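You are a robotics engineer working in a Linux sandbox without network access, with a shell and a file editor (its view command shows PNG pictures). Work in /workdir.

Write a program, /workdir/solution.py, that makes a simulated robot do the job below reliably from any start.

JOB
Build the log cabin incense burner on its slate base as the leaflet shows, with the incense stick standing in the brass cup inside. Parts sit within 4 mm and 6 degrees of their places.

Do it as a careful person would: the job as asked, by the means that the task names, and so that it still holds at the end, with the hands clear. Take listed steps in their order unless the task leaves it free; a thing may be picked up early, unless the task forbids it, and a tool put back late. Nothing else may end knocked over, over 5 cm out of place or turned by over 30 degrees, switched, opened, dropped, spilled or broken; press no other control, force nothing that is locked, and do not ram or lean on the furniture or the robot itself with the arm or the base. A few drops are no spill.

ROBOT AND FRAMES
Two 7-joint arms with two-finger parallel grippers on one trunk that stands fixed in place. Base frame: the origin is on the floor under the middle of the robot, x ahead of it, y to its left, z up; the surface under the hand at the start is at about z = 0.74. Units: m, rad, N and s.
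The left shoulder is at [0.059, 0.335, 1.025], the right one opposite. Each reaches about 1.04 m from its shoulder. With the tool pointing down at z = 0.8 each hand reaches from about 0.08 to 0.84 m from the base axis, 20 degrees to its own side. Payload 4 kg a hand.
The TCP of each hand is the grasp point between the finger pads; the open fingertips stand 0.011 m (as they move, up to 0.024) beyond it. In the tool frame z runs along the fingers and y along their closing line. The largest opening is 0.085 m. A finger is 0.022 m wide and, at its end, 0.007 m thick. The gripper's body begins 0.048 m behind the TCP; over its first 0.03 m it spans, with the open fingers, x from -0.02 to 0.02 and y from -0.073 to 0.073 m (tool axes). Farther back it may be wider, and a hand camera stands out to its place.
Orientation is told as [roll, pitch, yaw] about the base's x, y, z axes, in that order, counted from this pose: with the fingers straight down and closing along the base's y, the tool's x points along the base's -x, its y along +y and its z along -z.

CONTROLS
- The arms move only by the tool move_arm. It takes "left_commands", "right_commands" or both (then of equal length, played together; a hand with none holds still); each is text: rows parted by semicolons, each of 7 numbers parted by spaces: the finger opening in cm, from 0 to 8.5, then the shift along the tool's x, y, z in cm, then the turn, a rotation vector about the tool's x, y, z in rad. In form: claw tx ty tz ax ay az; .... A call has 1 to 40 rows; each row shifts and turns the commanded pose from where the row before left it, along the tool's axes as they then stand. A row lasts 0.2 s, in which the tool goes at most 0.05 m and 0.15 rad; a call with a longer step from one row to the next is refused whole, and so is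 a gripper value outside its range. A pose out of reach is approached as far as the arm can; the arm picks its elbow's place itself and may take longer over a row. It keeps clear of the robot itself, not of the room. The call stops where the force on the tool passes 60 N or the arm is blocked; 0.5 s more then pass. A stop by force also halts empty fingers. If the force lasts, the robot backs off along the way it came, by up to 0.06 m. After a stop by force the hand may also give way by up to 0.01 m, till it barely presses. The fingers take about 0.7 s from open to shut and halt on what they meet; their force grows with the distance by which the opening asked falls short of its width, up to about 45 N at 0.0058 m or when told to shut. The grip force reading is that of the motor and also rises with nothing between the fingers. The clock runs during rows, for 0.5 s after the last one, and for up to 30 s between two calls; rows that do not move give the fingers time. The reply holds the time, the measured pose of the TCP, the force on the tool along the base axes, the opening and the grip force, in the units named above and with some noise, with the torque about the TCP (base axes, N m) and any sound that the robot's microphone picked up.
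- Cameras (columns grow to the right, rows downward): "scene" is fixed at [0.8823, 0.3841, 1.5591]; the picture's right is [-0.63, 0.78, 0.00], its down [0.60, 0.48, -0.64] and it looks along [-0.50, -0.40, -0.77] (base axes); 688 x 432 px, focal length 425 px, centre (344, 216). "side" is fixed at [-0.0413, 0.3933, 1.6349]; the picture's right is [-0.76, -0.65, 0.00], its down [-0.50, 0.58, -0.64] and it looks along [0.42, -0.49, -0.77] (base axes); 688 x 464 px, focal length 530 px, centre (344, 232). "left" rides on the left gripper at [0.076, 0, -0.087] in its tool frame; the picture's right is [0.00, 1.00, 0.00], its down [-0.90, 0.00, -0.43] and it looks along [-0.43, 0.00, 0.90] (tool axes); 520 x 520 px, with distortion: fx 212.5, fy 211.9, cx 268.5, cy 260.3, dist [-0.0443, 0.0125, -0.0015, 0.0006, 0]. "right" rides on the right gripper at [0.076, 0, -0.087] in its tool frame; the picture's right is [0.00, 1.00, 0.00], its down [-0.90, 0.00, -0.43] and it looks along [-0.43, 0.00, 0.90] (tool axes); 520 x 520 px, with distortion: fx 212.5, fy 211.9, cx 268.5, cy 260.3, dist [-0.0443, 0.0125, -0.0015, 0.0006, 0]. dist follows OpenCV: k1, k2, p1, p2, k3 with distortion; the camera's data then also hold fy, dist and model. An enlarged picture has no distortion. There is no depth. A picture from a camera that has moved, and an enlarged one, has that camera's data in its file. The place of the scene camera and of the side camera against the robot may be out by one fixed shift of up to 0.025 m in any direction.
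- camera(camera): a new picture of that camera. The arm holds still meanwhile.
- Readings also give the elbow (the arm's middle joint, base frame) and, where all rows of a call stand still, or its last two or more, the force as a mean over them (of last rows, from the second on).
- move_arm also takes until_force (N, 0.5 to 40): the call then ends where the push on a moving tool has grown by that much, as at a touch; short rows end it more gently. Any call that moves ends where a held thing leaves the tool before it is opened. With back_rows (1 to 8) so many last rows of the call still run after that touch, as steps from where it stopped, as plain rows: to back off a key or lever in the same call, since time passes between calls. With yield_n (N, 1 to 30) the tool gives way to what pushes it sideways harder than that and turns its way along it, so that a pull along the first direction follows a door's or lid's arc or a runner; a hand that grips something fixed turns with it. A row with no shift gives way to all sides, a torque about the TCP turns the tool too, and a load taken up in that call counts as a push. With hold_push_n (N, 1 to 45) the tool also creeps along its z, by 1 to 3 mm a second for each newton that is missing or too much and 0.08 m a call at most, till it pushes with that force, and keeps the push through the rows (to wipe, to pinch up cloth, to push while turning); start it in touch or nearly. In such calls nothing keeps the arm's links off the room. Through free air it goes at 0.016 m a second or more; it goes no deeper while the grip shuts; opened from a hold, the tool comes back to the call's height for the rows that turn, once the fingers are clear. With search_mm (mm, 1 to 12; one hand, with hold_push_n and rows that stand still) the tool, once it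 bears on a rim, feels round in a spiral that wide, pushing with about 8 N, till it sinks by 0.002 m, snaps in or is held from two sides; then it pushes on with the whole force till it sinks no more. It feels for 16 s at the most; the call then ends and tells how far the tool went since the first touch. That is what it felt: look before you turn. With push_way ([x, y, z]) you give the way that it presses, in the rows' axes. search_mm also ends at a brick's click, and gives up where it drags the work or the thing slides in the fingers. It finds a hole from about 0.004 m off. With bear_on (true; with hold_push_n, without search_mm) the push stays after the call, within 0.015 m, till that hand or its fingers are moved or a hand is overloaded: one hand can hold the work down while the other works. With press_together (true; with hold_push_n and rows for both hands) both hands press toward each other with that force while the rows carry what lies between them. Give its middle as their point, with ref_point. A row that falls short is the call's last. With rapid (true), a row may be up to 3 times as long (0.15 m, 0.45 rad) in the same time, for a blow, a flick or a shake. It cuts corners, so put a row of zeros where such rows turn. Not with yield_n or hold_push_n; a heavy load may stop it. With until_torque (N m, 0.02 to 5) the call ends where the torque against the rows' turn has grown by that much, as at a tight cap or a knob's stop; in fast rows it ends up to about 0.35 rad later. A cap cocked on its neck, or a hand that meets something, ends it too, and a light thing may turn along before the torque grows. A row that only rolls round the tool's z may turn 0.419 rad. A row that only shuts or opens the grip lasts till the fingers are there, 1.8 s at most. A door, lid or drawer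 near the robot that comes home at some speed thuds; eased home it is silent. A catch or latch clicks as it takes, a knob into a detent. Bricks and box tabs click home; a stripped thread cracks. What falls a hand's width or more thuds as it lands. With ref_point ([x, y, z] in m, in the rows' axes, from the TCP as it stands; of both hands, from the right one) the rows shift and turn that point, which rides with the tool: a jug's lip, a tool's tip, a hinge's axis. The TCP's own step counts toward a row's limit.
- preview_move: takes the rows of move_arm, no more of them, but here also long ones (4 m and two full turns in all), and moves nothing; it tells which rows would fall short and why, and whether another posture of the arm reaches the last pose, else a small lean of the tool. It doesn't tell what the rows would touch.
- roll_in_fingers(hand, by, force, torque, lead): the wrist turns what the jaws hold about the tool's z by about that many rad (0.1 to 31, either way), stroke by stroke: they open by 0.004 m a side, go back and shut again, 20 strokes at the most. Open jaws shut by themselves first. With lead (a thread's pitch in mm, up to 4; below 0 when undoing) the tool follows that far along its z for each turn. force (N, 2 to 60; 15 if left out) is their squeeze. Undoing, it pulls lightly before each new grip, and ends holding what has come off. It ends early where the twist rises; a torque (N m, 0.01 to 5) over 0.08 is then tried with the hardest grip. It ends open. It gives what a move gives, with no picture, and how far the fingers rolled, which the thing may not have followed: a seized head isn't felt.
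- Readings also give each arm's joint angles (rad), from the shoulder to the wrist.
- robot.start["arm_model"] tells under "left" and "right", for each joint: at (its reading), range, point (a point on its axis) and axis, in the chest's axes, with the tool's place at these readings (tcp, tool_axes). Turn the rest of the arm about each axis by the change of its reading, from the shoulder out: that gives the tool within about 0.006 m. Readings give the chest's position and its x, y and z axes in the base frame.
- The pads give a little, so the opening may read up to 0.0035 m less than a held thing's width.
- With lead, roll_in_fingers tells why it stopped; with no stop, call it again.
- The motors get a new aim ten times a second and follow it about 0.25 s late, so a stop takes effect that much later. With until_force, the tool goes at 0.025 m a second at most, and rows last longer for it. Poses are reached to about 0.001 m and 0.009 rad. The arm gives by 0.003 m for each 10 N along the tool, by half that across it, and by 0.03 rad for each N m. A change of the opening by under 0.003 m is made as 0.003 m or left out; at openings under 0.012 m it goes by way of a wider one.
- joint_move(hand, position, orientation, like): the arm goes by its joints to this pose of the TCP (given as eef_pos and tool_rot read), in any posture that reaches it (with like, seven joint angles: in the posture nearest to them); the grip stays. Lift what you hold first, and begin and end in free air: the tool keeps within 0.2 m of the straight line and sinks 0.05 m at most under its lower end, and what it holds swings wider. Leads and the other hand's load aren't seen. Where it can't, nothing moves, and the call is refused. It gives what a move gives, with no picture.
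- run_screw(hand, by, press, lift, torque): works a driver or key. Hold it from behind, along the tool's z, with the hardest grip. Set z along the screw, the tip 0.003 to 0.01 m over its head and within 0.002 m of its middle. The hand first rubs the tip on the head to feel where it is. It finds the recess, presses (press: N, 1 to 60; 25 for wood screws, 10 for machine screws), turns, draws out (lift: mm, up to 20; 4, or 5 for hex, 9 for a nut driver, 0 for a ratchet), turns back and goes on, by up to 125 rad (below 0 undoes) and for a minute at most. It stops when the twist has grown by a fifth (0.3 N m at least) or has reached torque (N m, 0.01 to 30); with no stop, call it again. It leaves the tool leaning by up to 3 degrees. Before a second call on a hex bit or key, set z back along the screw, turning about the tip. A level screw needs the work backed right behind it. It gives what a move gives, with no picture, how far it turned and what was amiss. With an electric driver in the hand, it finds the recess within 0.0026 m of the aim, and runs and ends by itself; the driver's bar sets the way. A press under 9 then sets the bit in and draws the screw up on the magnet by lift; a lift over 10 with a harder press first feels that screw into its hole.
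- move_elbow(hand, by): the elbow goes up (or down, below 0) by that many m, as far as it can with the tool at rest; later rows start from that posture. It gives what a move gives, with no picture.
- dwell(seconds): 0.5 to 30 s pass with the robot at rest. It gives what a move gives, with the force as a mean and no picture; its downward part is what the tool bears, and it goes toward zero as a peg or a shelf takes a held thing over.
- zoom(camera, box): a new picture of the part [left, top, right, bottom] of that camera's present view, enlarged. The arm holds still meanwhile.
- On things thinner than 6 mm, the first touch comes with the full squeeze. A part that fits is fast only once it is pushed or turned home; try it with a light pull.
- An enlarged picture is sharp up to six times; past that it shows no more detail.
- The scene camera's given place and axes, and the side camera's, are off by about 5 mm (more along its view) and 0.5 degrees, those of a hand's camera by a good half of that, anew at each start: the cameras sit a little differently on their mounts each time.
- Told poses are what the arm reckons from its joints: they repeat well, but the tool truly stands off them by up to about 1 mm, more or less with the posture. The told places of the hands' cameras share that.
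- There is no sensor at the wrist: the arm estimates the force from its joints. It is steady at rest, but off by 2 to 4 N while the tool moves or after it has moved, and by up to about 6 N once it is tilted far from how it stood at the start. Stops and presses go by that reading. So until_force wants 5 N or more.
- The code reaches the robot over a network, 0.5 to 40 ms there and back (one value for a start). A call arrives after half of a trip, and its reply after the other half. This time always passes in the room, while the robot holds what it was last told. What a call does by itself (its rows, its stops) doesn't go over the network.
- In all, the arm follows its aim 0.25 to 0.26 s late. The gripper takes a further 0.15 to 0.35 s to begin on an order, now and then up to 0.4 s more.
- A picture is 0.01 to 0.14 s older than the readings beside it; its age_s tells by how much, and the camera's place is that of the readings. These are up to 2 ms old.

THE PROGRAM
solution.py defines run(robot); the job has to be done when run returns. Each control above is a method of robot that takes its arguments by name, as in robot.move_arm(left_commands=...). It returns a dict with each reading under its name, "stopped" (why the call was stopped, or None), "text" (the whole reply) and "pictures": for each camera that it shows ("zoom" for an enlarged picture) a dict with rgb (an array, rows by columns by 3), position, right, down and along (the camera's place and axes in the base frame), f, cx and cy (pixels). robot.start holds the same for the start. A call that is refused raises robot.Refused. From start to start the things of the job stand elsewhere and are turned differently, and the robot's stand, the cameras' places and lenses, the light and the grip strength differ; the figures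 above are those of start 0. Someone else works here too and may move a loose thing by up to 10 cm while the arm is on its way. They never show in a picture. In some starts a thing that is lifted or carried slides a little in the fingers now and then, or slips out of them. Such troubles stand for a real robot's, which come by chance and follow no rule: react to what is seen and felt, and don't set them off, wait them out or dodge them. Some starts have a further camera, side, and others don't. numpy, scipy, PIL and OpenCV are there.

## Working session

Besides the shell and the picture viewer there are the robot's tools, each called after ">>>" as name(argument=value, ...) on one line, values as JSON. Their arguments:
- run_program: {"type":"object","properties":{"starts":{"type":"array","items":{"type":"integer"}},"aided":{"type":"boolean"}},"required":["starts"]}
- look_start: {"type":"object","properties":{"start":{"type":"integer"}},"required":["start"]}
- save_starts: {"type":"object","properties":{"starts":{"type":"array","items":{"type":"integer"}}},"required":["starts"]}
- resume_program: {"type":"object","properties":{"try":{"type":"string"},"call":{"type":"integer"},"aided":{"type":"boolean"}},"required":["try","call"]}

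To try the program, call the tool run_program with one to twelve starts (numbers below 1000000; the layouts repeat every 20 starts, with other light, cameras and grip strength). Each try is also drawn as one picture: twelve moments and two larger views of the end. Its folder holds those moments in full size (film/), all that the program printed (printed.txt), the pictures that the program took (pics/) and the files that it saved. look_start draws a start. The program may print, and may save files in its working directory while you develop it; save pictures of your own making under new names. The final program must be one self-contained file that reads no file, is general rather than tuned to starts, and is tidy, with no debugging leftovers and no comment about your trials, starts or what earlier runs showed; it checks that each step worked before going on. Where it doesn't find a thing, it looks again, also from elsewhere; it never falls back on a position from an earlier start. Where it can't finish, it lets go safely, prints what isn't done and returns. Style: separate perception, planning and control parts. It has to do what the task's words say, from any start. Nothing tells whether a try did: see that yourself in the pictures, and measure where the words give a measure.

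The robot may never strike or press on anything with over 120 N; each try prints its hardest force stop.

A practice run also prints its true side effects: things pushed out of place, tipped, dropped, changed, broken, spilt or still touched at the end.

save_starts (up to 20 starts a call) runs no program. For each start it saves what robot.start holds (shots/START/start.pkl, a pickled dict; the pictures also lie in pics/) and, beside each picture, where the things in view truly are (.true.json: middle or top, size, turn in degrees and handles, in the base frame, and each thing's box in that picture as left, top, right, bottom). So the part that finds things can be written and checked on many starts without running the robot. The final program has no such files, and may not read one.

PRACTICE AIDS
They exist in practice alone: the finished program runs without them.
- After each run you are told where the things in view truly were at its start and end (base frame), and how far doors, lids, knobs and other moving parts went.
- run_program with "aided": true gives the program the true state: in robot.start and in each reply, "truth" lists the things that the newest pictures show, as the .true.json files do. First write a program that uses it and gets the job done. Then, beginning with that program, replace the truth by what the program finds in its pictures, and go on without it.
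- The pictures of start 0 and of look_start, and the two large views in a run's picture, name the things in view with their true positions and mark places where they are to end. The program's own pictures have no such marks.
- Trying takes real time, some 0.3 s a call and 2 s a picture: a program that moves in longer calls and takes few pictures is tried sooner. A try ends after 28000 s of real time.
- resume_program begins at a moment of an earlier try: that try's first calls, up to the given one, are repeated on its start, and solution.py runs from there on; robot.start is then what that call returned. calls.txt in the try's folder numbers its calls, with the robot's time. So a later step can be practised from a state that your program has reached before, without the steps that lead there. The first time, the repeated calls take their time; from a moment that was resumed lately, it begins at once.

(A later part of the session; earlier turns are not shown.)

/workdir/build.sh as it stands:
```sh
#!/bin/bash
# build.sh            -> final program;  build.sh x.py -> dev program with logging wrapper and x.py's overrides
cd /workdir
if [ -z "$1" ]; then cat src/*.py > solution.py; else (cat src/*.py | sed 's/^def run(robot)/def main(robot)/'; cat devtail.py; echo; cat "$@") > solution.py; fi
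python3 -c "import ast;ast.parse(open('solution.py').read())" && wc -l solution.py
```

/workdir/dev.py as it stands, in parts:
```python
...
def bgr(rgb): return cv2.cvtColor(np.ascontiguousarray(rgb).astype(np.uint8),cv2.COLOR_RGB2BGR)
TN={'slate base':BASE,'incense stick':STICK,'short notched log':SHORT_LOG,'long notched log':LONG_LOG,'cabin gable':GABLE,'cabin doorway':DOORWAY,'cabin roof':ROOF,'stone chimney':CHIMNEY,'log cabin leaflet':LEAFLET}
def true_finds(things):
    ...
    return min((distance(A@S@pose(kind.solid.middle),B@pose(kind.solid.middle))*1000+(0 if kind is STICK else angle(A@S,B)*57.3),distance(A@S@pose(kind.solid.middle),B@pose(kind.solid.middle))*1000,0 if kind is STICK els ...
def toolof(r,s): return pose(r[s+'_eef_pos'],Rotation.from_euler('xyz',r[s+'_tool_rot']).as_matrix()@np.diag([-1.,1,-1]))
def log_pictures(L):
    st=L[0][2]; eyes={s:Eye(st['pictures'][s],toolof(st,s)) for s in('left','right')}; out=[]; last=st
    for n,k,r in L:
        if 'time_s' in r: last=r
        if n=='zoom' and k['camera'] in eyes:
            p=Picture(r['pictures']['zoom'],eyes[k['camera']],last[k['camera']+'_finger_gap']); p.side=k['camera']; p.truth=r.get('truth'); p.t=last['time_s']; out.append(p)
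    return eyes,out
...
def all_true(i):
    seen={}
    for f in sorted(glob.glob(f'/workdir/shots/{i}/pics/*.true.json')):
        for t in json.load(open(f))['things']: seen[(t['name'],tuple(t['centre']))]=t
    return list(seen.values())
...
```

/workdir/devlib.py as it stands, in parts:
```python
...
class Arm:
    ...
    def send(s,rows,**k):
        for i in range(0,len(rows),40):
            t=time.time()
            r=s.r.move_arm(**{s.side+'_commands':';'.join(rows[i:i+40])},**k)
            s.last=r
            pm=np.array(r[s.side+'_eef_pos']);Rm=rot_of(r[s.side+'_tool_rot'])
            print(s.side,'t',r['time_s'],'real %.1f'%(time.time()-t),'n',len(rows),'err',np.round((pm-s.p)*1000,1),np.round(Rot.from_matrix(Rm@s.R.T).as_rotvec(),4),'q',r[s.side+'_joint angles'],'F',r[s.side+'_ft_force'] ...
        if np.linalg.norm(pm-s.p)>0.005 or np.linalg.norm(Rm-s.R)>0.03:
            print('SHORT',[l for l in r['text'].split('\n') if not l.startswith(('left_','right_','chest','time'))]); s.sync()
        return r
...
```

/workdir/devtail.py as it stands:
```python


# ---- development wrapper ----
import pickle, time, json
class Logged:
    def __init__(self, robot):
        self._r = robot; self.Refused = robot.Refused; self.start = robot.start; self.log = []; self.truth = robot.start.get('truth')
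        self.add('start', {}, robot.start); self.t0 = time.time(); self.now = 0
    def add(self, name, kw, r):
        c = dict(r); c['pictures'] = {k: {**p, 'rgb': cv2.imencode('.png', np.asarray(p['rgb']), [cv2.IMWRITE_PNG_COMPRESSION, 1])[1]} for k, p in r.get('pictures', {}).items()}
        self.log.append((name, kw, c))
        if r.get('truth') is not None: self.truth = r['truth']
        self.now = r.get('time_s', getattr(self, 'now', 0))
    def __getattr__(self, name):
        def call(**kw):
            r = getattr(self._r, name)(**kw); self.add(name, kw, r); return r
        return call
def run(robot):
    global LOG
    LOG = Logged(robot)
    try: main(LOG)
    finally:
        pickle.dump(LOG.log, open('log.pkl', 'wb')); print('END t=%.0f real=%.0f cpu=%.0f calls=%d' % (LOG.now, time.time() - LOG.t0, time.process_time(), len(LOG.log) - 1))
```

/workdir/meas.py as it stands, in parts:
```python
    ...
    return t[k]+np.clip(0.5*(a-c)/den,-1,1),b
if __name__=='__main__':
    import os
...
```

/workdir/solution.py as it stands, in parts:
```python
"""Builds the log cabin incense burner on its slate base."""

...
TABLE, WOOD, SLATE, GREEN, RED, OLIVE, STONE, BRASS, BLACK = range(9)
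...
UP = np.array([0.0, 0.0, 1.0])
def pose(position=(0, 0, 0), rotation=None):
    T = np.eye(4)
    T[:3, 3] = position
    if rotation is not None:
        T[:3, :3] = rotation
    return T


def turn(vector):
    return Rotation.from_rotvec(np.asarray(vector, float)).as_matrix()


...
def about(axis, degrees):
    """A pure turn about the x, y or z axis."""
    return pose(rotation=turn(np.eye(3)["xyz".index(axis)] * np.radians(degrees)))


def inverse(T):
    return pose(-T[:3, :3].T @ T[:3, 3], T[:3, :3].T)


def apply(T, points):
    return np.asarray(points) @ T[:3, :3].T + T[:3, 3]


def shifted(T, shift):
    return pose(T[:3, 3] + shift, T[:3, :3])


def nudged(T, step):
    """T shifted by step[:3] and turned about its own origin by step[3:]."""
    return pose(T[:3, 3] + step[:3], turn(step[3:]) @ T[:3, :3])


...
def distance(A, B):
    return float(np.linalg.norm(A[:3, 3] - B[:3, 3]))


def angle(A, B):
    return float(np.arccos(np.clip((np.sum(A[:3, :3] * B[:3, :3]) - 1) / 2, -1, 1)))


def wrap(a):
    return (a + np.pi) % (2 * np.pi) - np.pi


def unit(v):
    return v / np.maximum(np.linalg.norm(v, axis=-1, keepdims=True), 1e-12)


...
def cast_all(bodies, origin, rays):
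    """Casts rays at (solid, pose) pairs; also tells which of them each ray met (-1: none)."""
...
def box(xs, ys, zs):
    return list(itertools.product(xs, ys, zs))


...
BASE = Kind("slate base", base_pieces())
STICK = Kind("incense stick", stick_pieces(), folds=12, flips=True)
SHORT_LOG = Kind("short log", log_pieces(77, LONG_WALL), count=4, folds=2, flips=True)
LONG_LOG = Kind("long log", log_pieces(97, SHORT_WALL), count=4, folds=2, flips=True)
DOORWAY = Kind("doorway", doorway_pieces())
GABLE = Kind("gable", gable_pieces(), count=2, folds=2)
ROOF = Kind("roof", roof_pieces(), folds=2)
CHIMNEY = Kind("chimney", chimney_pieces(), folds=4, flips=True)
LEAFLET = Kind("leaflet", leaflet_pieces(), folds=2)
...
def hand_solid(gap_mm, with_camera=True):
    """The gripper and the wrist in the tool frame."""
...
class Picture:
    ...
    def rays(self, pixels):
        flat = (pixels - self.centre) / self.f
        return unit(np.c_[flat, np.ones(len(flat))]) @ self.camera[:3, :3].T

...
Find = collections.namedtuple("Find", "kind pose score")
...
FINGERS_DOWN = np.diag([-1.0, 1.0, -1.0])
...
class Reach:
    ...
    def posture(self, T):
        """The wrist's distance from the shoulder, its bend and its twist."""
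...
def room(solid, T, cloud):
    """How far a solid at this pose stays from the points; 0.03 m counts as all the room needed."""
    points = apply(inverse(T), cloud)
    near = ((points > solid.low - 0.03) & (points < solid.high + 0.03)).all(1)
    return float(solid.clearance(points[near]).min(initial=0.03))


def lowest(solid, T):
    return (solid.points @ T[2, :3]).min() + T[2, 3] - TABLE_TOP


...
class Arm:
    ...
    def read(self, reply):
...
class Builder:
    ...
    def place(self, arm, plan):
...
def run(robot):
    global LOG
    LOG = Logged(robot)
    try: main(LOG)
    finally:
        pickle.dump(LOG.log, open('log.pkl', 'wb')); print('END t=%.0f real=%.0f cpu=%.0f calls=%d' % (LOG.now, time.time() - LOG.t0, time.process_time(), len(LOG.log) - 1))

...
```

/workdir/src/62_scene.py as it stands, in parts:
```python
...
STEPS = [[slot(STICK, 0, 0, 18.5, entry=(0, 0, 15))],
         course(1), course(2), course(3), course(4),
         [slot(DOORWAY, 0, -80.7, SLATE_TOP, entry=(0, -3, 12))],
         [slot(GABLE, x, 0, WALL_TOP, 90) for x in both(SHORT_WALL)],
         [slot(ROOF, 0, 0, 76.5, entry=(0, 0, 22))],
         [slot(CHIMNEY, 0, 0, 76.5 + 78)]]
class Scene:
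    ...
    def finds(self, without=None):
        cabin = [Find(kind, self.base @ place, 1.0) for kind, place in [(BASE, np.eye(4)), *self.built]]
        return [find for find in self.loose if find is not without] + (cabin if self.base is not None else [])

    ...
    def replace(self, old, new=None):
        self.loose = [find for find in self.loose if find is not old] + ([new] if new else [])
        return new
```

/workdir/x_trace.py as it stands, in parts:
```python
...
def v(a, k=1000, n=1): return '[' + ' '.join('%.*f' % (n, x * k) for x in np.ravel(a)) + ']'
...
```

```bash
cd /workdir && python3 - <<'E'
def sub(f,a,b,n=1):
    s=open(f).read(); assert a in s,(f,a); open(f,'w').write(s.replace(a,b))
sub('src/62_scene.py','''        cabin = [Find(kind, self.base @ place, 1.0) for kind, place in [(BASE, np.eye(4)), *self.built]]
        return [find for find in self.loose if find is not without] + (cabin if self.base is not None else [])''',
'''        cabin = [] if self.base is None else [(BASE, np.eye(4)), *self.built]
        return ([find for find in self.loose if find is not without]
                + [Find(kind, self.base @ place, 1.0) for kind, place in cabin])''')
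E
cat > mock.py <<'E'
"""python3 mock.py LAYOUT [events]  - runs solution.py against a kinematic stand-in (dev only)."""
import sys,os,pickle,glob,json,time
os.makedirs('/workdir/mockrun',exist_ok=True); os.chdir('/workdir/mockrun')
exec(open('/workdir/solution.py').read())
TN={'slate base':BASE,'incense stick':STICK,'short notched log':SHORT_LOG,'long notched log':LONG_LOG,'cabin gable':GABLE,'cabin doorway':DOORWAY,'cabin roof':ROOF,'stone chimney':CHIMNEY,'log cabin leaflet':LEAFLET}
PAINT=np.array([[0,0,0],[-.75,.35,-.2],[-.5,-.085,.155],[-.8,-.46,-.14],[-.8,.77,0],[-.8,.03,-.42],[-.1,.01,.06],[-.4,.2,-.95],[-2.1,.02,0]])
class Mock:
    class Refused(Exception): pass
    def __init__(s,i,hook=None):
        s.start=pickle.load(open(f'/workdir/shots/{i}/start.pkl','rb')); seen={}
        for f in sorted(glob.glob(f'/workdir/shots/{i}/pics/*.true.json')):
            for t in json.load(open(f))['things']: seen[(t['name'],tuple(t['centre']))]=t
        s.things=[[TN[t['name']],pose(t['centre'])@about('z',t['yaw'])@pose(-TN[t['name']].solid.middle)] for t in seen.values() if t['name'] in TN]
        for t in s.things: t[1][2,3]=0.74-t[0].solid.low[2]
        s.base=[t for t in s.things if t[0] is BASE][0]
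        if not any(t[0] is LEAFLET for t in s.things): s.things.append([LEAFLET,pose((s.base[1][0,3]+.29,0,.74))@about('z',-90)])
        s.x0=min(apply(t[1],t[0].hull.points)[:,0].min() for t in s.things)-0.01
        s.a={k:Arm(s,k) for k in('left','right')}; s.held={k:None for k in s.a}; s.t=0; s.rng=np.random.default_rng(i); s.hook=hook; s.grasps=0; s.since=0
        s.err={k:nudged(np.eye(4),s.rng.normal(0,1,6)*[.002,.002,.003,.003,.003,.003]) for k in s.a}
    def reply(s,stopped=None):
        r=dict(stopped=stopped,text='',time_s=s.t,pictures={})
        for k,a in s.a.items():
            r.update({k+'_eef_pos':a.tool[:3,3].tolist(),k+'_tool_rot':Rotation.from_matrix(a.tool[:3,:3]@FINGERS_DOWN).as_euler('xyz').tolist(),k+'_finger_gap':a.gap,k+'_grasp_force':40. if s.held[k] else 0.,k+'_ft_force':[0,0,0],k+'_wrist_torque':[0,0,0],k+'_joint angles':[0]*6+[a.twist*a.reach.twist_sign]})
        return r
    def settle(s,th):
        k,T=th
        for step in STEPS:
            for g in step:
                for S in k.symmetries:
                    Q=s.base[1]@g.place@S
                    if g.kind is k and distance(Q@pose(k.solid.middle),T@pose(k.solid.middle))<0.004 and (angle(Q,T)<0.06 or (k is STICK and abs(T[2,2])>.99)):
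                        print('placed %s err %.1f %.1f'%(k.name,distance(Q@pose(k.solid.middle),T@pose(k.solid.middle))*1000,np.degrees(angle(Q,T)))); th[1]=Q; return
        faces=k.hull.pieces[0].planes[:,:3] if k not in(SHORT_LOG,LONG_LOG) else np.array([[0,1,0],[0,-1,0],[0,0,1],[0,0,-1.]])
        n=T[:3,:3]@faces[np.argmin(faces@T[2,:3])]; ax=np.cross(n,-UP); c=apply(T,k.solid.middle)
        R=turn(unit(ax)*np.arctan2(np.linalg.norm(ax),-n[2]))@T[:3,:3]; T=pose(c-R@k.solid.middle,R); th[1]=shifted(T,-lowest(k.solid,T)*UP); print('let go of',k.name,np.round(c,3),'up',np.round(R[2],2))
    def move_arm(s,left_commands=None,right_commands=None,until_force=None,**kw):
        side='left' if left_commands else 'right'; a=s.a[side]; rows=np.array([r.split() for r in (left_commands or right_commands).split(';')],float); assert len(rows)<=40
        for r in rows:
            assert np.linalg.norm(r[1:4])<=5.0 and np.linalg.norm(r[4:])<=0.15 and 0<=r[0]<=8.5,r
            T=a.tool@pose(r[1:4]/100,turn(r[4:])); span,bend,tw=a.reach.posture(T); tw=a.twist+wrap(tw-a.twist); s.t+=0.2
            if span>0.733 or span<0.25 or abs(tw)>3.4: print('OUT OF REACH',side,span,tw); break
            a.tool,a.twist=T,tw; h=s.held[side]
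            if h: h[0][1]=T@h[1]
            if h and r[0]/100>a.gap+0.001: s.held[side]=None; s.settle(h[0])
            if not s.held[side]:
                old,a.gap=a.gap,r[0]/100
                for th in s.things if a.gap<old else []:
                    p=apply(inverse(T)@th[1],th[0].skin); p=p[(np.abs(p[:,0])<.011)&(np.abs(p[:,1])<old/2+.002)&(p[:,2]<.022)&(p[:,2]>-.012)]
                    if len(p) and np.ptp(p[:,1])>a.gap:
                        a.gap=np.ptp(p[:,1]); H=shifted(inverse(T)@th[1],[0,-(p[:,1].max()+p[:,1].min())/2,0]); k=np.abs(H[1,:3]).argmax(); n=H[:3,k]*np.sign(H[1,k])
                        if th[0] is not STICK: H=pose((0,0,.015))@pose(rotation=turn(np.cross(n,[0,1,0])))@pose((0,0,-.015))@H
                        s.held[side]=[th,H]; s.grasps+=1; s.since=0; break
            s.since+=1; hand=hand_solid(round(a.gap*1000))
            for th in s.things:
                if not(s.held[side] and th is s.held[side][0]) and distance(th[1],T)<.4:
                    cloud=apply(th[1],th[0].skin)
                    if room(hand,T,cloud)<-.0015: print('HAND HITS',th[0].name,'t',round(s.t,1))
                    if s.held[side] and room(s.held[side][0][0].solid,s.held[side][0][1],cloud)<-.003 and not until_force and np.any(r[1:]): print('LOAD HITS',th[0].name,'t',round(s.t,1))
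            if s.hook and s.hook(s,side): s.t+=.5; return s.reply('the held thing left the tool')
        s.t+=0.5; return s.reply()
    def dwell(s,seconds): s.t+=seconds; return s.reply()
    def zoom(s,camera,box):
        a=s.a[camera]; told=a.tool@a.eye.mount; C=told@s.err[camera]; z=520/(box[2]-box[0]); f=212.5*z; c=(np.array([268.5,260.3])-box[:2])*z; assert min(box)>=0 and max(box)<=520,box
        N=260; u,v=np.meshgrid((np.arange(N)+.5)*520/N,(np.arange(N)+.5)*520/N); rays=unit(np.c_[(u.ravel()-c[0])/f,(v.ravel()-c[1])/f,np.ones(N*N)])@C[:3,:3].T
        d,n,m,w=cast_all([(t[0].solid,t[1]) for t in s.things]+[(hand_solid(round(a.gap*1000),False),a.tool)],C[:3,3],rays)
        X=C[:3,3]+rays*((0.74-C[2,3])/np.minimum(rays[:,2],-1e-3))[:,None]; m[(w<0)&((X[:,0]<s.x0)|(X[:,0]>s.x0+.72)|(np.abs(X[:,1])>.66))]=WOOD
        l,r,b=PAINT[m].T; l=l+np.where(w<0,0,0.3*(n@[.3,.4,.86]-.86))
        rgb=(np.exp(np.c_[r,0*r,b]+(l-(r+b)/3)[:,None])*np.array([206,192,166])-6).reshape(N,N,3).astype(np.float32)
        rgb=cv2.GaussianBlur(cv2.resize(rgb,(520,520)),(0,0),.8)+s.rng.normal(0,1.2,(520,520,3))
        return dict(stopped=None,text='',pictures={'zoom':dict(rgb=rgb.clip(0,255).astype(np.uint8),position=told[:3,3],right=told[:3,0],down=told[:3,1],along=told[:3,2],f=f,cx=c[0],cy=c[1])})
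if __name__=='__main__':
    hook=None
    if len(sys.argv)>2: exec(open('/workdir/mock_events.py').read()); hook=eval(sys.argv[2])
    run(Mock(int(sys.argv[1]),hook))
E
./build.sh x_trace.py && timeout 560 python3 mock.py 0 && head -40 mockrun/trace.txt
```

```text
1309 solution.py
let go of incense stick [ 0.542 -0.053  0.769] up [-0.  0.  1.]
placed short log err 1.0 0.6
placed short log err 1.1 0.5
placed long log err 1.1 0.4
placed long log err 1.1 0.1
placed short log err 1.2 0.5
placed short log err 1.5 1.0
placed long log err 1.4 0.2
placed long log err 1.2 0.3
placed doorway err 0.5 0.4
placed gable err 0.3 0.2
placed gable err 0.2 0.2
placed roof err 0.4 0.0
placed chimney err 0.4 0.1
END t=276 real=102 cpu=153 calls=262
   6.8 #3 search slate base 0.97 [541 -55];
  18.3 #9    fit slate base s0.99 d [3.6 -0.1 0.3] [-0.0 -0.0 -0.0] at [531 -54 754] sd [0.04 0.06 0.23] eye [2.4 1.7 -1.6 -3.9 -1.2 0.4]
  30.8 #18 search slate base 0.95 [544 -55];
  42.5 #24    fit slate base s0.99 d [0.2 0.3 -0.3] [-0.0 -0.0 -0.1] at [531 -54 755] sd [0.04 0.06 0.23] eye [0.3 -0.2 1.6 0.1 -1.9 0.7]
  49.6 #30 search leaflet 0.99 [799 -40]; long log 0.98 [272 312]; long log 0.97 [463 227]; short log 0.96 [468 -514]; long log 0.96 [414 238]; short log 0.96 [376 -320]; roof 0.95 [572 -286]; short log 0.94 [320 -121]; long log 0.92 [350 298]; incense stick 0.90 [321 -1]; gable 0.90 [614 241]; short log 0.90 [254 -284]; doorway 0.86 [360 108]; gable 0.86 [536 233]; chimney 0.69 [249 51];
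  49.6 #30 PLAN incense stick left at [321 -1 740] lean 0 open 28 cost 0.6
  52.9 #32    fit incense stick s0.97 d [-0.5 0.0 0.2] [-0.0 -0.0 -2.7] at [321 -1 755] sd [0.10 0.09 0.28]
  54.2 #34    fit incense stick s0.98 d [0.1 -0.1 0.2] [-0.0 -0.0 0.1] at [321 -1 755] sd [0.12 0.12 0.25]
  55.1 #35   move left True None left [0.0 0.0 -0.0] 0.0deg F [0.0 0.0 0.0] gap 28.0 sq 0
  55.8 #36   fingers 12.2 -> gap 13.9 sq 40 F [0.0 0.0 0.0]
  58.5 #38    fit incense stick s0.97 d [3.3 0.0 -4.6] [0.1 -3.9 0.1] at [547 -57 872] sd [0.72 0.12 0.70]
  58.5 #39    fit slate base s0.99 d [0.1 -0.2 0.1] [-0.0 -0.1 0.0] at [531 -54 755] sd [0.06 0.09 0.16]
  60.0 #41    fit incense stick s0.96 d [-0.1 0.0 0.1] [-0.3 0.0 -0.1] at [545 -55 789] sd [0.67 0.13 0.74]
  60.0 #41    fit incense stick s0.96 d [-0.0 0.0 0.0] [-0.2 -0.0 -0.0] at [545 -55 789] sd [0.38 0.09 0.42]
  60.0 #42    fit slate base s0.99 d [-0.1 0.1 -0.1] [0.0 0.0 -0.0] at [531 -54 755] sd [0.06 0.11 0.12]
  61.1 #43   move left True None left [0.0 -0.0 0.0] 0.0deg F [0.0 0.0 0.0] gap 13.9 sq 40
  61.8 #44   fingers 22.0 -> gap 22.0 sq 0 F [0.0 0.0 0.0]
  63.3 #46    fit slate base s0.98 d [-0.0 -0.0 0.0] [-0.0 -0.0 0.0] at [531 -54 755] sd [0.06 0.10 0.15]
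  63.3 #46    fit incense stick s0.86 d [3.0 -2.1 -3.1] [0.5 0.4 -1.0] at [548 -57 771] sd [1.23 1.14 2.04]
  63.3 #46 PLAN short log left at [320 -121 753] lean 0 open 40 cost 0.6
  65.6 #48    fit short log s0.99 d [-1.0 0.0 0.3] [0.0 0.0 -0.0] at [319 -121 753] sd [0.14 0.04 0.21]
  66.9 #50    fit short log s0.97 d [0.2 -0.0 0.3] [-0.0 0.0 -0.1] at [319 -121 753] sd [0.16 0.04 0.21]
  67.8 #51   move left True None left [0.0 0.0 0.0] 0.0deg F [0.0 0.0 0.0] gap 40.0 sq 0
  68.5 #52   fingers 20.0 -> gap 25.6 sq 40 F [0.0 0.0 0.0]
  71.0 #54    fit short log s0.98 d [-0.0 0.0 -0.9] [-0.7 -0.6 0.0] at [538 -125 866] sd [0.13 0.20 0.31]
  71.0 #54    fit short log s0.99 d [-0.1 0.0 -0.8] [-0.1 -0.4 0.0] at [538 -125 866] sd [0.13 0.08 0.27]
  71.0 #55    fit slate base s0.96 d [0.0 -0.1 -0.0] [-0.0 -0.1 -0.0] at [531 -54 755] sd [0.08 0.09 0.16]
  72.5 #57    fit short log s0.97 d [-0.0 0.0 -0.1] [-0.3 -0.1 -0.0] at [538 -125 790] sd [0.12 0.19 0.31]
  72.5 #57    fit short log s0.97 d [0.0 0.0 -0.0] [-0.0 -0.0 -0.0] at [538 -125 790] sd [0.12 0.08 0.29]
  72.5 #58    fit slate base s0.94 d [0.2 -0.0 0.0] [0.0 0.1 0.0] at [531 -54 755] sd [0.08 0.09 0.14]
  73.6 #59   move left True None left [0.0 -0.0 -0.0] 0.0deg F [0.0 0.0 0.0] gap 25.6 sq 40
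  74.3 #60   fingers 34.0 -> gap 34.0 sq 0 F [0.0 0.0 0.0]
  75.8 #62    fit slate base s0.96 d [-0.1 -0.1 0.1] [0.1 -0.0 0.1] at [531 -54 755] sd [0.07 0.10 0.15]
  75.8 #62    fit short log s0.98 d [0.3 0.1 1.9] [-1.3 -1.1 -0.1] at [539 -125 772] sd [0.21 0.06 0.55]
  75.8 #62 PLAN short log right at [468 -514 752] lean 0 open 40 cost 1.4
  82.2 #65    fit short log s0.99 d [-0.4 -0.2 0.0] [0.0 -0.0 0.0] at [468 -514 752] sd [0.14 0.06 0.21]
  83.5 #67    fit short log s0.99 d [-0.0 0.1 0.2] [-0.0 -0.0 -0.0] at [468 -514 753] sd [0.15 0.06 0.21]
  84.4 #68   move right True None left [0.0 -0.0 0.0] 0.0deg F [0.0 0.0 0.0] gap 40.0 sq 0
  85.1 #69   fingers 20.0 -> gap 25.6 sq 40 F [0.0 0.0 0.0]
  89.0 #71    fit short log s0.98 d [-0.0 -0.2 -0.4] [-1.0 -0.4 0.0] at [550 15 865] sd [0.13 0.21 0.33]
```

```bash
cd /workdir && ls && cat build.sh && wc -l src/*.py && cat src/00_head.py src/05_materials.py src/10_geometry.py src/20_kit.py
```

```text
all.txt
body.py
build.sh
close0.pkl
close1.pkl
col.pkl
col2.pkl
dev.py
devlib.py
devtail.py
dims.pkl
lay.py
m1.png
m2.png
meas.py
measstate.pkl
mock.py
mockrun
mont.py
pics
runs
shots
show.py
solution.py
src
start0
t1.py
t10.py
t11.py
t12.py
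t2.py
t3.py
t4.py
t5.py
t6.py
t7.py
t8.py
t9.py
v.py
x_survey.py
x_trace.py
#!/bin/bash
# build.sh            -> final program;  build.sh x.py -> dev program with logging wrapper and x.py's overrides
cd /workdir
if [ -z "$1" ]; then cat src/*.py > solution.py; else (cat src/*.py | sed 's/^def run(robot)/def main(robot)/'; cat devtail.py; echo; cat "$@") > solution.py; fi
python3 -c "import ast;ast.parse(open('solution.py').read())" && wc -l solution.py
   12 src/00_head.py
    3 src/05_materials.py
  158 src/10_geometry.py
  142 src/20_kit.py
  116 src/30_pictures.py
  145 src/40_fit.py
  143 src/50_search.py
   77 src/60_reach.py
   54 src/62_scene.py
  138 src/64_plan.py
   83 src/70_control.py
  172 src/80_job.py
 1243 total
"""Builds the log cabin incense burner on its slate base."""

import collections
import functools
import itertools

import cv2
import numpy as np
from scipy import ndimage
from scipy.spatial import ConvexHull
from scipy.spatial.transform import Rotation

TABLE, WOOD, SLATE, GREEN, RED, OLIVE, STONE, BRASS, BLACK = range(9)


# ---------------------------------------------------------------------------
# Geometry: poses and solids made of convex pieces
# ---------------------------------------------------------------------------

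MM = 0.001
UP = np.array([0.0, 0.0, 1.0])


def pose(position=(0, 0, 0), rotation=None):
    T = np.eye(4)
    T[:3, 3] = position
    if rotation is not None:
        T[:3, :3] = rotation
    return T


def turn(vector):
    return Rotation.from_rotvec(np.asarray(vector, float)).as_matrix()


def turn_vector(rotation):
    return Rotation.from_matrix(rotation).as_rotvec()


def about(axis, degrees):
    """A pure turn about the x, y or z axis."""
    return pose(rotation=turn(np.eye(3)["xyz".index(axis)] * np.radians(degrees)))


def inverse(T):
    return pose(-T[:3, :3].T @ T[:3, 3], T[:3, :3].T)


def apply(T, points):
    return np.asarray(points) @ T[:3, :3].T + T[:3, 3]


def shifted(T, shift):
    return pose(T[:3, 3] + shift, T[:3, :3])


def nudged(T, step):
    """T shifted by step[:3] and turned about its own origin by step[3:]."""
    return pose(T[:3, 3] + step[:3], turn(step[3:]) @ T[:3, :3])


def between(A, B, share):
    change = turn_vector(B[:3, :3] @ A[:3, :3].T)
    return nudged(A, share * np.r_[B[:3, 3] - A[:3, 3], change])


def distance(A, B):
    return float(np.linalg.norm(A[:3, 3] - B[:3, 3]))


def angle(A, B):
    return float(np.arccos(np.clip((np.sum(A[:3, :3] * B[:3, :3]) - 1) / 2, -1, 1)))


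def wrap(a):
    return (a + np.pi) % (2 * np.pi) - np.pi


def unit(v):
    return v / np.maximum(np.linalg.norm(v, axis=-1, keepdims=True), 1e-12)


class Convex:
    """The convex hull of some points (given in mm), with its faces and true edges."""

    def __init__(self, points, material):
        self.points = np.asarray(points, float) * MM
        self.material = material
        hull = ConvexHull(self.points)
        _, first = np.unique(np.round(hull.equations, 5) + 0.0, axis=0, return_index=True)
        self.planes = hull.equations[first]
        self.triangles = hull.simplices
        ends, faces = [], []
        for i, corners in enumerate(hull.simplices):
            for k, j in enumerate(hull.neighbors[i]):
                normals = hull.equations[[i, j], :3]
                if i < j and normals[0] @ normals[1] < 0.9998:
                    ends.append(np.delete(corners, k))
                    faces.append(normals)
        self.edge_ends = np.array(ends)
        self.edge_faces = np.array(faces)


class Solid:
    """A rigid thing: the union of convex pieces."""

    def __init__(self, pieces):
        self.pieces = pieces
        self.points = np.vstack([p.points for p in pieces])
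        self.low, self.high = self.points.min(0), self.points.max(0)
        self.middle = (self.low + self.high) / 2
        self.radius = np.linalg.norm(self.points - self.middle, axis=1).max()
        self.edges = np.vstack([p.points[p.edge_ends] for p in pieces])
        self.edge_faces = np.vstack([p.edge_faces for p in pieces])
        self.materials = np.array([p.material for p in pieces])
        most = max(len(p.planes) for p in pieces)
        self.planes = np.array([np.resize(p.planes, (most, 4)) for p in pieces])

    def cast(self, origin, rays):
        """Depth, face normal and material where rays from one origin first meet the solid."""
        depth = np.full(len(rays), np.inf)
        normal = np.zeros((len(rays), 3))
        material = np.full(len(rays), TABLE)
        bounds = (np.array([self.low, self.high]) - origin)[:, None] / np.where(rays == 0, 1e-9, rays)
        near = bounds.max(0).min(1) > np.maximum(bounds.min(0).max(1), 0)
        if not near.any():
            return depth, normal, material
        height = self.planes[..., :3] @ origin + self.planes[..., 3]
        slope = np.tensordot(rays[near], self.planes[..., :3], (1, 2))
        slope[np.abs(slope) < 1e-9] = 1e-9
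        reach = -height / slope
        entries = np.where(slope < 0, reach, -np.inf)
        enter = entries.max(2)
        leave = np.where(slope > 0, reach, np.inf).min(2)
        enter[(enter > leave) | (enter < 0)] = np.inf
        rows, piece = np.arange(len(enter)), enter.argmin(1)
        depth[near] = enter[rows, piece]
        normal[near] = self.planes[piece, entries[rows, piece].argmax(1), :3]
        material[near] = np.where(np.isfinite(depth[near]), self.materials[piece], TABLE)
        return depth, normal, material

    def clearance(self, points):
        """A lower bound of each point's distance from the solid; below zero inside it."""
        height = np.tensordot(points, self.planes[..., :3], (1, 2)) + self.planes[..., 3]
        return height.max(2).min(1)

    def skin(self, spacing):
        """Points that cover the surface about evenly."""
        points = []
        for piece in self.pieces:
            for a, b, c in piece.points[piece.triangles]:
                n = int(max(np.linalg.norm([b - a, c - a, c - b], axis=1)) / spacing) + 1
                i, j = np.triu_indices(n + 1)
                points.append(a + np.outer((j - i) / n, b - a) + np.outer(i / n, c - a))
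        points = np.vstack(points)
        points = points[self.clearance(points) > -0.5 * MM]
        _, first = np.unique(np.round(points / spacing), axis=0, return_index=True)
        return np.vstack([points[first], self.points[ConvexHull(self.points).vertices]])


def cast_all(bodies, origin, rays):
    """Casts rays at (solid, pose) pairs; also tells which of them each ray met (-1: none)."""
    depth = np.full(len(rays), np.inf)
    normal = np.zeros((len(rays), 3))
    material = np.full(len(rays), TABLE)
    which = np.full(len(rays), -1)
    for k, (solid, T) in enumerate(bodies):
        R = T[:3, :3]
        d, n, m = solid.cast((origin - T[:3, 3]) @ R, rays @ R)
        nearer = d < depth
        depth[nearer], material[nearer], which[nearer] = d[nearer], m[nearer], k
        normal[nearer] = n[nearer] @ R.T
    return depth, normal, material, which


# ---------------------------------------------------------------------------
# The kit and the hand: shapes in mm
# ---------------------------------------------------------------------------

TABLE_TOP = 0.74
SLATE_TOP = 16.0
COURSE = 13.0
SHORT_WALL, LONG_WALL = 70.0, 50.0


def box(xs, ys, zs):
    return list(itertools.product(xs, ys, zs))


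def both(half):
    return -half, half


def ring(radius, z, sides=20):
    return [(radius * np.cos(a), radius * np.sin(a), z) for a in np.arange(sides) * 2 * np.pi / sides]


def log_pieces(half_length, notch_at, middle=(0, 0, 0), floor=-13.0):
    """A log with a rounded square section and a chamfered notch above and below at each end."""
    def section(x, half_height=13.0, scale=1.0):
        a = np.arange(24) * np.pi / 12
        z = np.clip(13 * np.sign(np.sin(a)) * np.abs(np.sin(a)) ** 0.81, max(floor, -half_height), half_height)
        y = 13 * np.sign(np.round(np.cos(a), 6)) * np.maximum(1 - np.abs(z / 13) ** 2.47, 0) ** 0.405
        return np.c_[np.full(24, x), y * scale, z * scale] + middle

    inner, outer = notch_at - 13.6, notch_at + 13.6
    hulls = [[section(x, 6.9) for x in both(half_length - 1)],
             [section(x, 9.5) for x in both(inner)] + [section(x) for x in both(inner - 2.6)]]
    for s in (-1, 1):
        hulls.append([section(s * outer, 9.5), section(s * (outer + 2.6)),
                      section(s * (half_length - 0.8)), section(s * half_length, scale=0.94)])
    return [Convex(np.vstack(h), WOOD) for h in hulls]


def base_pieces():
    pieces = [Convex(box(both(115), (-112, 84.6), (0, 14.8)) + box(both(114.3), (-111.3, 83.9), (SLATE_TOP,)), SLATE),
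              Convex(ring(15, 15) + ring(19.1, 19.2), BRASS),
              Convex(ring(10.8, 15) + ring(10.8, 26.8), BRASS),
              Convex(box(both(29.9), (-102.9, -96.7), (15, 19.4)) + box(both(28.4), (-101.4, -98.2), (20.9,)), STONE)]
    for s in (-1, 1):
        pieces += log_pieces(97, SHORT_WALL, (0, s * LONG_WALL, SLATE_TOP), floor=-1.0)
        pieces.append(Convex(box((s * 23.2, s * 29.9), (-98, -64.7), (15, 19.4))
                             + box((s * 24.7, s * 28.4), (-98, -66.2), (20.9,)), STONE))
    return pieces


def gable_pieces():
    y = both(13)
    pieces = [Convex(box(both(74), y, (6.5, 15)) + box(both(5.5), y, (63,)), WOOD),
              Convex(box(both(36.3), y, (2, 8)) + box(both(34.3), y, (0,)), WOOD)]
    for s in (-1, 1):
        pieces.append(Convex(box((s * 63.8, s * 74), y, (2, 8)) + box((s * 65.8, s * 74), y, (0,)), WOOD))
    return pieces


def roof_pieces():
    pieces = [Convex(box(both(105), both(7.3), (60, 73.8)), GREEN),
              Convex(box(both(16), both(16), (58.6, 78)) + box(both(16), both(16), (59,)), STONE),
              Convex(box(both(7), both(7), (77, 89.8)) + box(both(5.5), both(5.5), (92,)), BRASS)]
    for s in (-1, 1):
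        pieces.append(Convex(box(both(105), (s * 86,), (0, 6.1)) + box(both(105), (0,), (59, 66.2)), GREEN))
        pieces.append(Convex(box(both(16), (s * 16,), (52, 60)) + box(both(16), (s * 4,), (60,)), STONE))
    return pieces


def chimney_pieces():
    walls = [box(both(16), (s * 7.6, s * 16), (0, 34)) for s in (-1, 1)]
    walls += [box((s * 7.6, s * 16), both(16), (0, 34)) for s in (-1, 1)]
    return [Convex(w, STONE) for w in walls] + [Convex(box(both(7.6), both(7.6), (0.2, 33.8)), BLACK)]


def doorway_pieces():
    return [Convex(box(both(22), both(15), (0.3, 15.4)), WOOD), Convex(box(both(18.9), (6.8, 14.9), (14, 56)), RED)]


def stick_pieces():
    return [Convex(ring(6.3, 0) + ring(7, 0.8) + ring(7, 29.2) + ring(6.3, 30), OLIVE)]


def leaflet_pieces():
    return [Convex(box(both(210), both(96), (0,)) + box(both(210), both(1), (265,)), STONE)]


class Kind:
    """A kind of thing: its shape, how many there are, and the turns that leave it looking the same."""

    def __init__(self, name, pieces, count=1, folds=1, flips=False):
        self.name, self.count, self.folds = name, count, folds
        self.solid = Solid(pieces)
        self.shape = [(self.solid, np.eye(4))]
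        self.skin = self.solid.skin(0.015 if self.solid.radius > 0.2 else 0.006)
        self.hull = Solid([Convex(self.solid.points[ConvexHull(self.solid.points).vertices] / MM, TABLE)])
        self.upright = pose(-self.solid.low * UP)
        self.symmetries = [about("z", 360 * k / folds) for k in range(folds)]
        if flips:
            over = pose(self.solid.middle) @ about("x", 180) @ pose(-self.solid.middle)
            self.symmetries += [S @ over for S in self.symmetries]


BASE = Kind("slate base", base_pieces())
STICK = Kind("incense stick", stick_pieces(), folds=12, flips=True)
SHORT_LOG = Kind("short log", log_pieces(77, LONG_WALL), count=4, folds=2, flips=True)
LONG_LOG = Kind("long log", log_pieces(97, SHORT_WALL), count=4, folds=2, flips=True)
DOORWAY = Kind("doorway", doorway_pieces())
GABLE = Kind("gable", gable_pieces(), count=2, folds=2)
ROOF = Kind("roof", roof_pieces(), folds=2)
CHIMNEY = Kind("chimney", chimney_pieces(), folds=4, flips=True)
LEAFLET = Kind("leaflet", leaflet_pieces(), folds=2)
PARTS = (ROOF, GABLE, LONG_LOG, SHORT_LOG, DOORWAY, CHIMNEY, STICK)


def fingertip(gap):
    """How far the fingertips stand beyond the TCP at this opening: they swing on a link."""
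    return 0.024 - 0.05715 + np.sqrt(0.05715 ** 2 - max(gap / 2 - 0.005, 0) ** 2)


@functools.lru_cache(maxsize=None)
def hand_solid(gap_mm, with_camera=True):
    """The gripper and the wrist in the tool frame."""
    h, t = gap_mm / 2, fingertip(gap_mm * MM) / MM
    hulls = [box(both(21), both(32), (-47,)) + box(both(21), both(40), (-62,)) + ring(40, -80, 8) + ring(42, -140, 8),
             ring(48, -140, 8) + ring(48, -350, 8)]
    for s in (-1, 1):
        def across(*ys):
            return [s * y for y in ys]
        hulls += [box(both(11), across(h, h + 7), (t,)) + box(both(11), across(h + 10), (t - 6,))
                  + box(both(11), across(h, h + 12), (t - 38,)),
                  box(both(13), across(h + 2, h + 14), (t - 36,)) + box(both(14), across(h + 1, h + 14), (t - 50,))
                  + box(both(14), across(h + 32), (t - 44, t - 58)),
                  box(both(19), across(h + 1, h + 14), (t - 48,)) + box(both(19), across(6, 20), (-82,)),
                  box(both(14), across(h + 22, h + 34), (t - 52,)) + box(both(14), across(36, h / 2 + 52), (-70,))]
    if with_camera:
        hulls += [box((58, 104), both(20), (-122, -72)) + box((35,), both(20), (-135, -110)),
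                  box((40, 90), both(48), (-185, -148))]
    return Solid([Convex(points, BLACK) for points in hulls])
```

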